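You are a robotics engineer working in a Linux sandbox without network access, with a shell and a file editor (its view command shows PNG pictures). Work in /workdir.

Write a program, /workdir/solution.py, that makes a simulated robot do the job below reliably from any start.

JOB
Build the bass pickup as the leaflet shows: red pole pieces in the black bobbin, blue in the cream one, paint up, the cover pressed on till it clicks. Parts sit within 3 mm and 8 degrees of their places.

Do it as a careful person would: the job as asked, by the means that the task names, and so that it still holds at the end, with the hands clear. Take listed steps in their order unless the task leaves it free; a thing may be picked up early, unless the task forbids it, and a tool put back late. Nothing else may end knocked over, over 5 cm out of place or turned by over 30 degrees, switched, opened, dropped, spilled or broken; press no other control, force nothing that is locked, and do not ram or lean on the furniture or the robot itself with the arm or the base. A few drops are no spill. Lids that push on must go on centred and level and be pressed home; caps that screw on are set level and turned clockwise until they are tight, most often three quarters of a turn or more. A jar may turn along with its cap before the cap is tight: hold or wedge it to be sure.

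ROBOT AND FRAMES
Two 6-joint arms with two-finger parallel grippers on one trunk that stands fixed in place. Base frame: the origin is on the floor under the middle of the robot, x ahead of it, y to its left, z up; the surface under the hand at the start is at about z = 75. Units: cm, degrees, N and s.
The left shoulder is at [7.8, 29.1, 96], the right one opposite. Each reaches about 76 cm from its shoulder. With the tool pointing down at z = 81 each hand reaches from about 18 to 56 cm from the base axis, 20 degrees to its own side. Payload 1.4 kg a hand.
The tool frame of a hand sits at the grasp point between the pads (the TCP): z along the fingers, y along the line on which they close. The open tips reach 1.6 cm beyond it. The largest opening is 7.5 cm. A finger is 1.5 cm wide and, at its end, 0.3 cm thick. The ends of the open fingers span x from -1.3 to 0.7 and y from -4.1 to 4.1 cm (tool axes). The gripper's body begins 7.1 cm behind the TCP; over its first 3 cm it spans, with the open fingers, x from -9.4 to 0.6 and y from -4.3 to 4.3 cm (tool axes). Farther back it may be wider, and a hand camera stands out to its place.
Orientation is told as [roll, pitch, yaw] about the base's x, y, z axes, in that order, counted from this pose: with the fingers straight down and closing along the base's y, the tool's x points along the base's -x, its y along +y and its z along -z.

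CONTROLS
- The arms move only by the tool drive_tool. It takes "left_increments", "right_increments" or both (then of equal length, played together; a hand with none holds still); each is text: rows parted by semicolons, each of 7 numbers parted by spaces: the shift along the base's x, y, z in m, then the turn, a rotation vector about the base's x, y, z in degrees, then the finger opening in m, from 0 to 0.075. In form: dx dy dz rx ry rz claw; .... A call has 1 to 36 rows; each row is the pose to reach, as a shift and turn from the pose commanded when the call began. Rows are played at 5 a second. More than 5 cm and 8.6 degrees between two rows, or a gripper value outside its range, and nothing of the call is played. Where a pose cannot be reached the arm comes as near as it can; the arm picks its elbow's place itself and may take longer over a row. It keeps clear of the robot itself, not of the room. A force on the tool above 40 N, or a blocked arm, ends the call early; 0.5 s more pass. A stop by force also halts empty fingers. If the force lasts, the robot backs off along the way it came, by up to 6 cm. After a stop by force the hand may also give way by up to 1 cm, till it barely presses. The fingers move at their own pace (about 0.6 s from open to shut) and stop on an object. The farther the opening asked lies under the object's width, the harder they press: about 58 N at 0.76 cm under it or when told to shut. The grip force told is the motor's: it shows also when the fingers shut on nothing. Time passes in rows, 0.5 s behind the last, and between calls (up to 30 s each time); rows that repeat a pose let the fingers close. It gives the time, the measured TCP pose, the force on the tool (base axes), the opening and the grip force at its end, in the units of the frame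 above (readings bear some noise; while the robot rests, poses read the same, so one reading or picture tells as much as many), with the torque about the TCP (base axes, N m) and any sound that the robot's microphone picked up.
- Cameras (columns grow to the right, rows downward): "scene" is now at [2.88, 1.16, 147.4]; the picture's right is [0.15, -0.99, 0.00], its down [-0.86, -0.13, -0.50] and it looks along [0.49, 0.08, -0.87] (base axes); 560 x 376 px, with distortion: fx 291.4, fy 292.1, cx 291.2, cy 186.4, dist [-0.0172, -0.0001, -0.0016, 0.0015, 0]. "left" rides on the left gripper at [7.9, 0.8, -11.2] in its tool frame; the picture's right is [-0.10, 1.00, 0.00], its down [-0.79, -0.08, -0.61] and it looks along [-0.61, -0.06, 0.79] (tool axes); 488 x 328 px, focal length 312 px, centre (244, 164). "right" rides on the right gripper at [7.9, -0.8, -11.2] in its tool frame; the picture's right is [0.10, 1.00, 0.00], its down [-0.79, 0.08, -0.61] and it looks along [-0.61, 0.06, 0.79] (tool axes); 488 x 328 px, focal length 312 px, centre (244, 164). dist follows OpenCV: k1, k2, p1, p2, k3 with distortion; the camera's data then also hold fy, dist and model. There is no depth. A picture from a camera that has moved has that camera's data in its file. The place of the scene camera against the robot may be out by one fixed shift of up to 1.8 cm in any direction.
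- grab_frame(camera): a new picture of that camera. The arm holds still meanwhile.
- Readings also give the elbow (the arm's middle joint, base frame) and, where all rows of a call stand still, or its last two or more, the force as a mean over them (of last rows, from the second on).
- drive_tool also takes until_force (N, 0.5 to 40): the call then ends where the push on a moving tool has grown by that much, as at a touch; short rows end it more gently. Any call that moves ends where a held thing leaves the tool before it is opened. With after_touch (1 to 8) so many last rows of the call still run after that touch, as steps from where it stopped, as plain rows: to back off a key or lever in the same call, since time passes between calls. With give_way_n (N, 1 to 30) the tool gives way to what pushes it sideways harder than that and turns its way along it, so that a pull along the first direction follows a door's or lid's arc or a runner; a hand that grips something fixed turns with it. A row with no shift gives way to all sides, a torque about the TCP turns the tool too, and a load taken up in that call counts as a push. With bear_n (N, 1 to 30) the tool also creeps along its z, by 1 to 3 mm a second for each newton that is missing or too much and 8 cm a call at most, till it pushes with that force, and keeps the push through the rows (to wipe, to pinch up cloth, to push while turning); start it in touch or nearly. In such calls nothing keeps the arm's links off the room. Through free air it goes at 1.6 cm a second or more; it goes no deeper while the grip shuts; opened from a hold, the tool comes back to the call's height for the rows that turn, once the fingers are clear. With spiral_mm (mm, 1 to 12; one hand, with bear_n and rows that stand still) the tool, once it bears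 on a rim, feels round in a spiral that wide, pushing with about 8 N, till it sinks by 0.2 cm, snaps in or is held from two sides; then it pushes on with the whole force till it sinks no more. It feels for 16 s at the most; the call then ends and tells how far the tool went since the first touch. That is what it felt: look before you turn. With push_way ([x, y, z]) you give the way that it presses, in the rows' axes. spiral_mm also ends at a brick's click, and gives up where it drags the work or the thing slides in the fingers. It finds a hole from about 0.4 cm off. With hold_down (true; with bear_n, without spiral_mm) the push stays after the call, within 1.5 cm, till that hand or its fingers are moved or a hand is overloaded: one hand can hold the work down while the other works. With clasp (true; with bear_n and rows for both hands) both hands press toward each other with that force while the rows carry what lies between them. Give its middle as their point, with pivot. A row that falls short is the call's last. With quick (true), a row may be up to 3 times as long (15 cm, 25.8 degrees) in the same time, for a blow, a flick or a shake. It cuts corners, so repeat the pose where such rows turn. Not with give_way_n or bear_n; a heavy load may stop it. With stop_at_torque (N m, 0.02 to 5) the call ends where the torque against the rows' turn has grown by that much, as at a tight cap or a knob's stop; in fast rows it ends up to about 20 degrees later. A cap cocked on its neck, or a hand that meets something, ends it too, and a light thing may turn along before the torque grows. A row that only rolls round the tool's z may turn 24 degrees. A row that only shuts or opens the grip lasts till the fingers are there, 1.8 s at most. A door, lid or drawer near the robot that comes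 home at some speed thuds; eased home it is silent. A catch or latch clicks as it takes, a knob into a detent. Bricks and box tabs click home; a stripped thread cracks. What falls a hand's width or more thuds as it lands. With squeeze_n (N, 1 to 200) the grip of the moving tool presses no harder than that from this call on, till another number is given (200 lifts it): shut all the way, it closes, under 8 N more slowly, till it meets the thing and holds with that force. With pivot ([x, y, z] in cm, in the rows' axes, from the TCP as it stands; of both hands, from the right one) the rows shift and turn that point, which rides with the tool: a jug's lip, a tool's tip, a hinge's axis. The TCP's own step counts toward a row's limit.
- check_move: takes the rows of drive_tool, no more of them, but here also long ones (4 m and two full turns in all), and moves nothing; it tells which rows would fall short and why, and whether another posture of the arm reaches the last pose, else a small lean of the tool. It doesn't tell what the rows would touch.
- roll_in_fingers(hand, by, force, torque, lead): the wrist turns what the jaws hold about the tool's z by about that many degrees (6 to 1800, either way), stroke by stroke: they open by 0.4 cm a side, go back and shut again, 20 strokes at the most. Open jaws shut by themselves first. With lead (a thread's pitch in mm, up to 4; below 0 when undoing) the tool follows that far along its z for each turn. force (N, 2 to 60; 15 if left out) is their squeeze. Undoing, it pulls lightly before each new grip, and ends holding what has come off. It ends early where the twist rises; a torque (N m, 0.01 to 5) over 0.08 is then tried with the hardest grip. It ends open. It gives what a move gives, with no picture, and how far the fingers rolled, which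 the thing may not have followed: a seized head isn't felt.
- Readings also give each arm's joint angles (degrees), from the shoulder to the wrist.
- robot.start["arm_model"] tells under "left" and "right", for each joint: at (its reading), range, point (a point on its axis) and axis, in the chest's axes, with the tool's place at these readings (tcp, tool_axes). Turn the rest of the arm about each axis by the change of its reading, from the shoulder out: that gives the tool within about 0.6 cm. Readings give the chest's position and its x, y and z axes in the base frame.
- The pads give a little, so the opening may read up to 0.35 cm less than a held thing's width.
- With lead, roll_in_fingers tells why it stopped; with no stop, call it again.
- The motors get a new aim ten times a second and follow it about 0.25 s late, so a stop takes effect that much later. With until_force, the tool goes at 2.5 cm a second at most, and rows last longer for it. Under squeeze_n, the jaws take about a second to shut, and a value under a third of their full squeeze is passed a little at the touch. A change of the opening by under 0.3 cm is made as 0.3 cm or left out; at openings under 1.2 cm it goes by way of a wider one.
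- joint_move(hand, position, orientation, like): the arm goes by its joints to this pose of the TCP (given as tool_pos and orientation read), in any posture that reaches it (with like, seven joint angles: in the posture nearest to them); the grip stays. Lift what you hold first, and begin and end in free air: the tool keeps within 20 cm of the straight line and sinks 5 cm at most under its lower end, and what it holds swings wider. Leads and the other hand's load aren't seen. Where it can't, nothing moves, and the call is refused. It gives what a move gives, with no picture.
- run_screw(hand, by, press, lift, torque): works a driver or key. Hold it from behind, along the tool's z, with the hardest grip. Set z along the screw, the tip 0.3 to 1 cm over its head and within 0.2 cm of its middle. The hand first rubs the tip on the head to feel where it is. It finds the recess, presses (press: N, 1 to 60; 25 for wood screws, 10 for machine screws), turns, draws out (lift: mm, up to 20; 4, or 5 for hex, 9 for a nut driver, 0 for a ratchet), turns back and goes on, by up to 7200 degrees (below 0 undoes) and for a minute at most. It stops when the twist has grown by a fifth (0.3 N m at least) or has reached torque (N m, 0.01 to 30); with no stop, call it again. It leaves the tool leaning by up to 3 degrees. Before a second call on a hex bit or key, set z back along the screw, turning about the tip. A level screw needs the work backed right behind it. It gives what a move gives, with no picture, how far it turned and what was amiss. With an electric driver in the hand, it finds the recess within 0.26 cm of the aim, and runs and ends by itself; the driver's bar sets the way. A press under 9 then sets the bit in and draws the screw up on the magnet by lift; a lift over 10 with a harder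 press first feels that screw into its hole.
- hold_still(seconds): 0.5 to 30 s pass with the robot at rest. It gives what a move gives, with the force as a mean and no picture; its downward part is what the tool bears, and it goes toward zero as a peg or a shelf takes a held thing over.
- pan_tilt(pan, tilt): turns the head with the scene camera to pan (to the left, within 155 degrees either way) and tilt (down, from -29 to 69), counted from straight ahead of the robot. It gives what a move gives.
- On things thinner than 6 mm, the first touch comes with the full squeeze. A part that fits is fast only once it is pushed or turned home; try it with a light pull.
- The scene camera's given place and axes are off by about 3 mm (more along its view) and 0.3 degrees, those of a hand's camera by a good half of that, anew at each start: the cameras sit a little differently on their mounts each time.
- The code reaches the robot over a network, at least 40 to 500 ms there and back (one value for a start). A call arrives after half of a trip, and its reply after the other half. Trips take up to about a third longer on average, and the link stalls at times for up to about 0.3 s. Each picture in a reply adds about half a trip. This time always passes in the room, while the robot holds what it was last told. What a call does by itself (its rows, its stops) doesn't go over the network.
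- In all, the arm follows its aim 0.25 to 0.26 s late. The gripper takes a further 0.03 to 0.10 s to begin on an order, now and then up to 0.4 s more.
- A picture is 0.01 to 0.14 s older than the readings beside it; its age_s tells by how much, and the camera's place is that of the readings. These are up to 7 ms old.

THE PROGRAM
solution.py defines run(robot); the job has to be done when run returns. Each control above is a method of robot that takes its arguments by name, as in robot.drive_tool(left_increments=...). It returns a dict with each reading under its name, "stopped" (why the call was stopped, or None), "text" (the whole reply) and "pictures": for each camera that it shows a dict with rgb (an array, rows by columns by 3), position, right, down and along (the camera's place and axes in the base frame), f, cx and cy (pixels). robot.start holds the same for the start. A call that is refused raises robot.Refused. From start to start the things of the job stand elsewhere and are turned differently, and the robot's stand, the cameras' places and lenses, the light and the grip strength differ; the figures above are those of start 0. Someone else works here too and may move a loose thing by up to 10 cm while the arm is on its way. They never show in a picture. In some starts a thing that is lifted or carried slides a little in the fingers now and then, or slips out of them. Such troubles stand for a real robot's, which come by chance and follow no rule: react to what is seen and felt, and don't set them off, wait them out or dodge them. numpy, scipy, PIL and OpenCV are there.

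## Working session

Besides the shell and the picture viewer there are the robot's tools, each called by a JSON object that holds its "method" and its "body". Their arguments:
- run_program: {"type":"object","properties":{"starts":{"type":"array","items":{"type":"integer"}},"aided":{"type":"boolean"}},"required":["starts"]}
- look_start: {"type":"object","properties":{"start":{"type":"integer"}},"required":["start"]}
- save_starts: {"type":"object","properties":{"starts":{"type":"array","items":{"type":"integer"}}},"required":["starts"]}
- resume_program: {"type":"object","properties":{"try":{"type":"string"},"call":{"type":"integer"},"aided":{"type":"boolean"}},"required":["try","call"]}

Start 0 reads:
time: 0.0
left_tool_pos: [29.85, 15.04, 97.28]
left_orientation: [-0.5, -0.2, -0.4]
left_wrist_force: [-1.9, 1.2, -0.4]
left_torque: [0.03, 0.0, -0.02]
left_grip_width: 7.5
left_finger_force: 0.0
left_joint angles: [27.8, 10.0, 0.0, 95.3, 74.2, 89.7, 27.3]
left_elbow: [11.81, 26.91, 121.98]
right_tool_pos: [26.82, -6.19, 97.27]
right_orientation: [-0.1, -0.6, 0.5]
right_wrist_force: [-0.5, -0.8, 0.7]
right_torque: [0.0, -0.04, 0.01]
right_grip_width: 7.5
right_finger_force: 0.0
right_joint angles: [43.6, 16.1, 0.0, 87.7, 75.8, 90.5, 43.2]
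right_elbow: [12.7, -23.6, 121.41]
chest position: [0.02, -0.02, 96.0]
chest axes: [[1.0, 0.0, 0.0], [0.0, 1.0, 0.0], [0.0, 0.0, 1.0]]
head pan, tilt: [8.8, 60.0]
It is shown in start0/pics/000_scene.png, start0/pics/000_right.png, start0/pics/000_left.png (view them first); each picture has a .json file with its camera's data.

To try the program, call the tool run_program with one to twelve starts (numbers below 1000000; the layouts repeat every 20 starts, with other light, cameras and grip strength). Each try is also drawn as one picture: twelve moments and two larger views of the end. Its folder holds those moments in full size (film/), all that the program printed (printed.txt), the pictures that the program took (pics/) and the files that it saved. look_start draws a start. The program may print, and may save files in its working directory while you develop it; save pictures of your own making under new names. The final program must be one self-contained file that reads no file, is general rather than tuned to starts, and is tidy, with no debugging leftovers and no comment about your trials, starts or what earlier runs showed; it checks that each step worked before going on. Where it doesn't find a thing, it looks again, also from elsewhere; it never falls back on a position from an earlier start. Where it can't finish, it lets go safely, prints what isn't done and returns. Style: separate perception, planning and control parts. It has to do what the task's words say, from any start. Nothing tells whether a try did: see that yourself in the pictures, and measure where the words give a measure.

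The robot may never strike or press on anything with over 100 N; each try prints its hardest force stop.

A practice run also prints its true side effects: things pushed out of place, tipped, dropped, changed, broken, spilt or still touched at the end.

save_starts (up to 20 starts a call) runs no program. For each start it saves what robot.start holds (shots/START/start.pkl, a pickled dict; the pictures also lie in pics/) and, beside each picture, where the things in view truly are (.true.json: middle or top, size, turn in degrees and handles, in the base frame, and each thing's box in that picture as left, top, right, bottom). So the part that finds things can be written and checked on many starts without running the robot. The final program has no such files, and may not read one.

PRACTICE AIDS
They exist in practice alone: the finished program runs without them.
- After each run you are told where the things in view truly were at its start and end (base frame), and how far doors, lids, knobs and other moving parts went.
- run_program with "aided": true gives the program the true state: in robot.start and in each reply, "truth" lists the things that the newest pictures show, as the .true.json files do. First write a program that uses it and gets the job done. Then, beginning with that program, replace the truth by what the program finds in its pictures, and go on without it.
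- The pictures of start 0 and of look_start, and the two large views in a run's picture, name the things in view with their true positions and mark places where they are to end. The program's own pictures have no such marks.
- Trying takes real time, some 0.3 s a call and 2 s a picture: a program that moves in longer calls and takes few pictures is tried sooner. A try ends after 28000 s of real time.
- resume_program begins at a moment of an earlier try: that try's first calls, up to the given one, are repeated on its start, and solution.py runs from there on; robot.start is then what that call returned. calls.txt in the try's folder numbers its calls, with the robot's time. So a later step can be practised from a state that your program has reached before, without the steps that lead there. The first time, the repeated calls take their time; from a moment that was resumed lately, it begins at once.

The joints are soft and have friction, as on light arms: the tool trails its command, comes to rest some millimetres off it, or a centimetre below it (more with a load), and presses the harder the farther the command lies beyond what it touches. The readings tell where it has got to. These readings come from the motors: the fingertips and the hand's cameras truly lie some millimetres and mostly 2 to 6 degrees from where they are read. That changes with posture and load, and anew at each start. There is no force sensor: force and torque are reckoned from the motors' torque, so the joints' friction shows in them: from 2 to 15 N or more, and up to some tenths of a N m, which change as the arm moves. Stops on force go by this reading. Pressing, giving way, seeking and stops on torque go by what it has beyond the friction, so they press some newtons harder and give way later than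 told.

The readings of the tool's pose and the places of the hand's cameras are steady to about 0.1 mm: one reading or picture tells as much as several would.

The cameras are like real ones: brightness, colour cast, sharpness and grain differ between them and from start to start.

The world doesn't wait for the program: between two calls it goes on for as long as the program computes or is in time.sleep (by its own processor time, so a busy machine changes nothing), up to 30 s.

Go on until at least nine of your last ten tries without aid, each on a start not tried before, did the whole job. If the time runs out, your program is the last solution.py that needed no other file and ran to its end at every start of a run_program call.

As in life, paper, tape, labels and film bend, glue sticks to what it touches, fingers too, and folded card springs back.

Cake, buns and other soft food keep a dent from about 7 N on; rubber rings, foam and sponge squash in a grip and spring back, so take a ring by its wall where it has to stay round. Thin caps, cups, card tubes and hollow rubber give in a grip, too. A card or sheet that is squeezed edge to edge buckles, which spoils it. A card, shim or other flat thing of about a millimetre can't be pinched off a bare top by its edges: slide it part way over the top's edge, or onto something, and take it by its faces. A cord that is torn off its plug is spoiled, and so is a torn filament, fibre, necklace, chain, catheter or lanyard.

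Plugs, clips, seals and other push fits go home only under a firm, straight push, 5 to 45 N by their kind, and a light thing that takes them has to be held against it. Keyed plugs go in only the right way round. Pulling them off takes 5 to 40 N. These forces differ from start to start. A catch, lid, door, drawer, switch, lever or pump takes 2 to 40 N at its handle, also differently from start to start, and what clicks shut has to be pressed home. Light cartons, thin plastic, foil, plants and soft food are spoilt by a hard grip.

```bash
cd /workdir; ls -laR . | head -50; cat start0/pics/*.json; nproc; free -g; python3 -c "import cv2, scipy, numpy; print(cv2.__version__, scipy.__version__, numpy.__version__)"
```

```text
.:
total 16
drwxr-xr-x  4 agent agent 4096 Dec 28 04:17 .
drwxr-xr-x 22 root  root  4096 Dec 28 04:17 ..
drwxr-xr-x  2 agent agent 4096 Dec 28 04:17 pics
drwxr-xr-x  3 agent agent 4096 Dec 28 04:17 start0

./pics:
total 8
drwxr-xr-x 2 agent agent 4096 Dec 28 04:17 .
drwxr-xr-x 4 agent agent 4096 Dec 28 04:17 ..

./start0:
total 12
drwxr-xr-x 3 agent agent 4096 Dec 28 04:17 .
drwxr-xr-x 4 agent agent 4096 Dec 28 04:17 ..
drwxr-xr-x 2 agent agent 4096 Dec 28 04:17 pics

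./start0/pics:
total 788
drwxr-xr-x 2 agent agent   4096 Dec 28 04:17 .
drwxr-xr-x 3 agent agent   4096 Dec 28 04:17 ..
-rw-r--r-- 1 agent agent    195 Jan  1  1970 000_left.json
-rw-r--r-- 1 agent agent 217083 Jan  1  1970 000_left.png
-rw-r--r-- 1 agent agent    196 Jan  1  1970 000_right.json
-rw-r--r-- 1 agent agent 241438 Jan  1  1970 000_right.png
-rw-r--r-- 1 agent agent    271 Jan  1  1970 000_scene.json
-rw-r--r-- 1 agent agent 326763 Jan  1  1970 000_scene.png
{"position": [21.85, 16.02, 108.51], "right": [0.1042, 0.9945, -0.0082], "down": [0.7832, -0.077, 0.617], "along": [0.613, -0.0707, -0.7869], "f": 312.3, "cx": 244.0, "cy": 164.0, "age_s": 0.121}{"position": [18.73, -6.98, 108.38], "right": [-0.1061, 0.9943, -0.003], "down": [0.7788, 0.0849, 0.6216], "along": [0.6183, 0.0636, -0.7833], "f": 312.3, "cx": 244.0, "cy": 164.0, "age_s": 0.118}{"position": [2.88, 1.16, 147.4], "right": [0.1537, -0.9881, 0.0], "down": [-0.8553, -0.133, -0.5007], "along": [0.4947, 0.077, -0.8656], "f": 291.4, "cx": 291.2, "cy": 186.4, "fy": 292.1, "dist": [-0.0172, -0.0001, -0.0016, 0.0015, 0], "model": "radial", "age_s": 0.101}2
               total        used        free      shared  buff/cache   available
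Mem:               3           0           3           0           0           3
Swap:              0           0           0
4.12.0 1.16.1 2.3.5
```

View /workdir/start0/pics/000_scene.png

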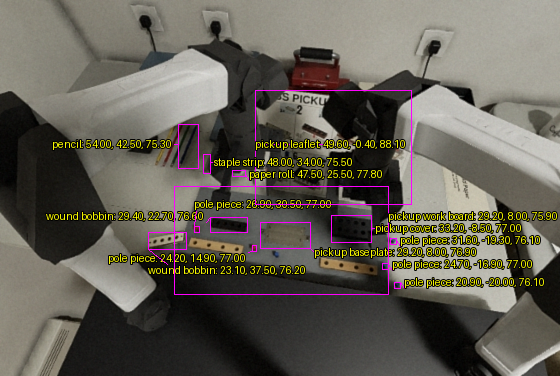

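View /workdir/start0/pics/000_right.png

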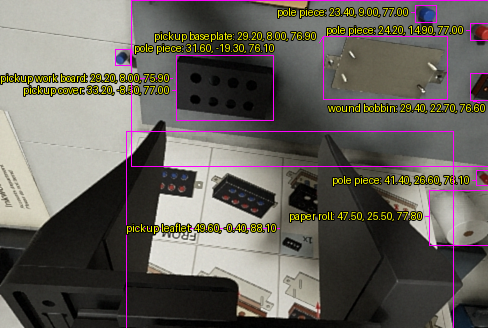

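View /workdir/start0/pics/000_left.png

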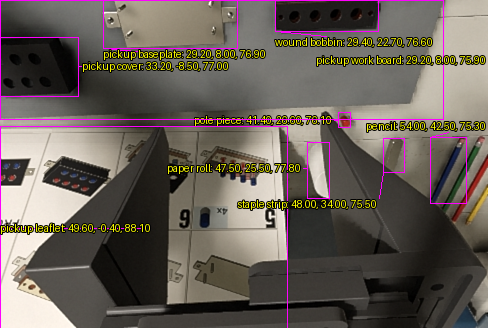

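{"method": "save_starts", "body": {"starts": [0,1,2,3,4,5,6,7,8,9,10,11,12,13,14,15,16,17,18,19]}}

```text
shots/0: start.pkl, pics/000_scene.true.json, pics/000_right.true.json, pics/000_left.true.json
shots/1: start.pkl, pics/000_scene.true.json, pics/000_right.true.json, pics/000_left.true.json
shots/2: start.pkl, pics/000_scene.true.json, pics/000_right.true.json, pics/000_left.true.json
shots/3: start.pkl, pics/000_scene.true.json, pics/000_right.true.json, pics/000_left.true.json
shots/4: start.pkl, pics/000_scene.true.json, pics/000_right.true.json, pics/000_left.true.json
shots/5: start.pkl, pics/000_scene.true.json, pics/000_right.true.json, pics/000_left.true.json
shots/6: start.pkl, pics/000_scene.true.json, pics/000_right.true.json, pics/000_left.true.json
shots/7: start.pkl, pics/000_scene.true.json, pics/000_right.true.json, pics/000_left.true.json
shots/8: start.pkl, pics/000_scene.true.json, pics/000_right.true.json, pics/000_left.true.json
shots/9: start.pkl, pics/000_scene.true.json, pics/000_right.true.json, pics/000_left.true.json
shots/10: start.pkl, pics/000_scene.true.json, pics/000_right.true.json, pics/000_left.true.json
shots/11: start.pkl, pics/000_scene.true.json, pics/000_right.true.json, pics/000_left.true.json
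shots/12: start.pkl, pics/000_scene.true.json, pics/000_right.true.json, pics/000_left.true.json
shots/13: start.pkl, pics/000_scene.true.json, pics/000_right.true.json, pics/000_left.true.json
shots/14: start.pkl, pics/000_scene.true.json, pics/000_right.true.json, pics/000_left.true.json
shots/15: start.pkl, pics/000_scene.true.json, pics/000_right.true.json, pics/000_left.true.json
shots/16: start.pkl, pics/000_scene.true.json, pics/000_right.true.json, pics/000_left.true.json
shots/17: start.pkl, pics/000_scene.true.json, pics/000_right.true.json, pics/000_left.true.json
shots/18: start.pkl, pics/000_scene.true.json, pics/000_right.true.json, pics/000_left.true.json
shots/19: start.pkl, pics/000_scene.true.json, pics/000_right.true.json, pics/000_left.true.json
```

{"method": "look_start", "body": {"start": 1}}

```text
time: 0.0
left_tool_pos: [26.67, 45.62, 97.21]
left_orientation: [0.4, 0.3, 0.6]
left_wrist_force: [0.7, 1.1, 0.6]
left_torque: [0.02, 0.0, -0.02]
left_grip_width: 7.5
left_finger_force: 0.2
left_joint angles: [-31.7, 5.1, 0.0, 101.1, 73.8, 90.5, -31.1]
left_elbow: [9.68, 32.32, 122.31]
right_tool_pos: [29.71, -15.3, 102.95]
right_orientation: [0.5, -0.1, 0.5]
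right_wrist_force: [-0.4, -0.6, -0.8]
right_torque: [0.02, 0.02, 0.01]
right_grip_width: 7.5
right_finger_force: 0.0
right_joint angles: [27.5, 10.7, 0.0, 81.5, 87.5, 89.6, 27.0]
right_elbow: [12.1, -26.81, 121.89]
chest position: [-0.01, -0.0, 96.0]
chest axes: [[1.0, -0.0004, 0.0], [0.0004, 1.0, 0.0], [0.0, 0.0, 1.0]]
pictures: runs/002_start1/pics/000_scene.png, runs/002_start1/pics/000_right.png, runs/002_start1/pics/000_left.png
```

```bash
cd /workdir; cat shots/0/pics/000_scene.true.json; echo; python3 -c "
import pickle
s=pickle.load(open('shots/0/start.pkl','rb'))
for k,v in s.items():
    if k=='pictures':
        for c,p in v.items(): print(c,{a:(b if a!='rgb' else b.shape) for a,b in p.items()})
    else: print(k,repr(v))
"; ls shots/0/pics
```

```text
{"time_s": 0.0, "things": [{"name": "wound bobbin", "centre": [29.4, 22.7, 76.6], "size": [9.2, 2.3, 1.2], "yaw": -90.0, "tilt": 0, "foot_top_z": [76.0, 77.2], "box": [210, 217, 247, 232]}, {"name": "pole piece", "centre": [26.9, 30.5, 77.0], "size": [1.0, 1.0, 2.1], "yaw": 100.0, "tilt": 0, "foot_top_z": [76.0, 78.1], "box": [194, 226, 199, 232]}, {"name": "pole piece", "centre": [41.4, 26.6, 76.1], "size": [1.0, 1.0, 2.1], "yaw": -142.0, "tilt": 0, "foot_top_z": [75.0, 77.1]}, {"name": "pole piece", "centre": [24.2, 14.9, 77.0], "size": [1.0, 1.0, 2.1], "yaw": -175.0, "tilt": 0, "foot_top_z": [76.0, 78.1], "box": [252, 245, 256, 251]}, {"name": "wound bobbin", "centre": [23.1, 37.5, 76.2], "size": [9.2, 2.3, 1.2], "yaw": 108.0, "tilt": 7, "foot_top_z": [75.0, 77.4], "box": [148, 232, 186, 249]}, {"name": "pole piece", "centre": [31.6, -19.3, 76.1], "size": [1.0, 1.0, 2.1], "yaw": -46.0, "tilt": 0, "foot_top_z": [75.0, 77.1], "box": [390, 238, 396, 244]}, {"name": "pole piece", "centre": [23.4, 9.0, 77.0], "size":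 [1.0, 1.0, 2.1], "yaw": 75.0, "tilt": 0, "foot_top_z": [76.0, 78.1]}, {"name": "pole piece", "centre": [20.9, -20.0, 76.1], "size": [1.0, 1.0, 2.1], "yaw": 56.0, "tilt": 0, "foot_top_z": [75.0, 77.1], "box": [394, 282, 400, 288]}, {"name": "pole piece", "centre": [24.7, -16.9, 77.0], "size": [1.0, 1.0, 2.1], "yaw": -112.0, "tilt": 0, "foot_top_z": [76.0, 78.1], "box": [382, 263, 388, 269]}, {"name": "pickup cover", "centre": [33.2, -8.5, 77.0], "size": [9.7, 5.2, 2.1], "yaw": -90.0, "tilt": 0, "foot_top_z": [76.0, 78.1], "box": [331, 215, 371, 242]}, {"name": "pickup baseplate", "centre": [29.2, 8.0, 76.9], "size": [12.8, 5.4, 1.8], "yaw": -90.0, "tilt": 0, "foot_top_z": [76.0, 77.8], "box": [260, 222, 310, 248]}, {"name": "pickup work board", "centre": [29.2, 8.0, 75.9], "size": [52.0, 21.0, 1.8], "yaw": -90.0, "tilt": 0, "foot_top_z": [75.0, 76.8], "box": [174, 186, 388, 294]}, {"name": "pickup leaflet", "centre": [49.6, -0.4, 88.1], "size": [38.0, 15.7, 26.1], "yaw": -92.0, "tilt": 0, "foot_top_z": [75.0, 101.1], "box": [255, 90, 411, 204]}, {"name": "paper roll", "centre": [47.5, 25.5, 77.8], "size": [5.2, 5.2, 5.7], "yaw": 180.0, "tilt": 0, "foot_top_z": [75.0, 80.7], "box": [232, 170, 245, 176]}, {"name": "staple strip", "centre": [48.0, 34.0, 75.5], "size": [1.3, 6.0, 1.1], "yaw": -90.0, "tilt": 0, "foot_top_z": [75.0, 76.1], "box": [203, 154, 210, 173]}, {"name": "pencil", "centre": [54.0, 42.5, 75.3], "size": [0.8, 0.7, 17.6], "yaw": -90.0, "tilt": 90, "foot_top_z": [74.8, 75.8], "box": [178, 124, 198, 168]}]}
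stopped None
text 'time: 0.0\nleft_tool_pos: [29.85, 15.04, 97.28]\nleft_orientation: [-0.5, -0.2, -0.4]\nleft_wrist_force: [-1.9, 1.2, -0.4]\nleft_torque: [0.03, 0.0, -0.02]\nleft_grip_width: 7.5\nleft_finger_force: 0.0\nleft_joint angles: [27.8, 10.0, 0.0, 95.3, 74.2, 89.7, 27.3]\nleft_elbow: [11.81, 26.91, 121.98]\nright_tool_pos: [26.82, -6.19, 97.27]\nright_orientation: [-0.1, -0.6, 0.5]\nright_wrist_force: [-0.5, -0.8, 0.7]\nright_torque: [0.0, -0.04, 0.01]\nright_grip_width: 7.5\nright_finger_force: 0.0\nright_joint angles: [43.6, 16.1, 0.0, 87.7, 75.8, 90.5, 43.2]\nright_elbow: [12.7, -23.6, 121.41]\nchest position: [0.02, -0.02, 96.0]\nchest axes: [[1.0, 0.0, 0.0], [0.0, 1.0, 0.0], [0.0, 0.0, 1.0]]\nhead pan, tilt: [8.8, 60.0]'
time 0.0
left_tool_pos [29.85, 15.04, 97.28]
left_orientation [-0.5, -0.2, -0.4]
left_wrist_force [-1.9, 1.2, -0.4]
left_torque [0.03, 0.0, -0.02]
left_grip_width 7.5
left_finger_force 0.0
left_joint angles [27.8, 10.0, 0.0, 95.3, 74.2, 89.7, 27.3]
left_elbow [11.81, 26.91, 121.98]
right_tool_pos [26.82, -6.19, 97.27]
right_orientation [-0.1, -0.6, 0.5]
right_wrist_force [-0.5, -0.8, 0.7]
right_torque [0.0, -0.04, 0.01]
right_grip_width 7.5
right_finger_force 0.0
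right_joint angles [43.6, 16.1, 0.0, 87.7, 75.8, 90.5, 43.2]
right_elbow [12.7, -23.6, 121.41]
chest position [0.02, -0.02, 96.0]
chest axes [[1.0, 0.0, 0.0], [0.0, 1.0, 0.0], [0.0, 0.0, 1.0]]
head pan, tilt [8.8, 60.0]
scene {'position': array([  2.88,   1.16, 147.4 ]), 'right': array([ 0.1537, -0.9881,  0.    ]), 'down': array([-0.8553, -0.133 , -0.5007]), 'along': array([ 0.4947,  0.077 , -0.8656]), 'f': 291.4, 'cx': 291.2, 'cy': 186.4, 'fy': 292.1, 'dist': array([-0.0172, -0.0001, -0.0016,  0.0015,  0.    ]), 'model': 'radial', 'age_s': 0.101, 'rgb': (376, 560, 3)}
right {'position': array([ 18.73,  -6.98, 108.38]), 'right': array([-0.1061,  0.9943, -0.003 ]), 'down': array([0.7788, 0.0849, 0.6216]), 'along': array([ 0.6183,  0.0636, -0.7833]), 'f': 312.3, 'cx': 244.0, 'cy': 164.0, 'age_s': 0.118, 'rgb': (328, 488, 3)}
left {'position': array([ 21.85,  16.02, 108.51]), 'right': array([ 0.1042,  0.9945, -0.0082]), 'down': array([ 0.7832, -0.077 ,  0.617 ]), 'along': array([ 0.613 , -0.0707, -0.7869]), 'f': 312.3, 'cx': 244.0, 'cy': 164.0, 'age_s': 0.121, 'rgb': (328, 488, 3)}
arm_model {'left': {'at': [27.77, 9.98, 0.0, 95.32, 74.25, 89.67, 27.34], 'range': [[-148.0, 173.0], [-88.0, 118.0], [0.0, 0.0], [2.0, 175.0], [-88.0, 88.0], [2.0, 178.0], [-118.0, 118.0]], 'point': [[6.0, 30.0, -4.09], [7.77, 29.07, 0.0], [7.77, 29.07, 0.0], [11.82, 26.93, 26.0], [34.13, 15.18, 25.32], [37.67, 13.32, 17.95], [34.2, 15.13, 14.39]], 'axis': [[0.0, 0.0, -1.0], [0.466, 0.8848, 0.0], [0.0, 0.0, 0.0], [0.466, 0.8848, 0.0], [0.466, 0.8848, 0.0], [0.8848, -0.466, 0.0078], [-0.0042, 0.0088, 1.0]], 'slides': [False, False, False, False, False, False, False], 'tcp': [29.85, 15.05, 1.27], 'tool_axes': [[-1.0, 0.0076, -0.0043], [0.0077, 0.9999, -0.0087], [0.0042, -0.0088, -1.0]]}, 'right': {'at':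 [43.65, 16.1, 0.0, 87.69, 75.79, 90.51, 43.19], 'range': [[-148.0, 173.0], [-88.0, 118.0], [0.0, 0.0], [2.0, 175.0], [-88.0, 88.0], [2.0, 178.0], [-118.0, 118.0]], 'point': [[6.0, -30.0, -4.09], [7.45, -28.62, 0.0], [7.45, -28.62, 0.0], [12.74, -23.56, 25.36], [31.0, -6.15, 25.35], [33.89, -3.39, 17.98], [31.08, -6.12, 14.42]], 'axis': [[0.0, 0.0, 1.0], [-0.6902, 0.7236, 0.0], [0.0, 0.0, 0.0], [-0.6902, 0.7236, 0.0], [-0.6902, 0.7236, 0.0], [-0.7236, -0.6902, -0.0072], [0.0114, -0.0015, -0.9999]], 'slides': [False, False, False, False, False, False, False], 'tcp': [26.83, -6.18, 1.27], 'tool_axes': [[-0.9999, -0.008, -0.0113], [-0.008, 1.0, -0.0016], [0.0114, -0.0015, -0.9999]]}}
000_left.json
000_left.png
000_left.true.json
000_right.json
000_right.png
000_right.true.json
000_scene.json
000_scene.png
000_scene.true.json
```

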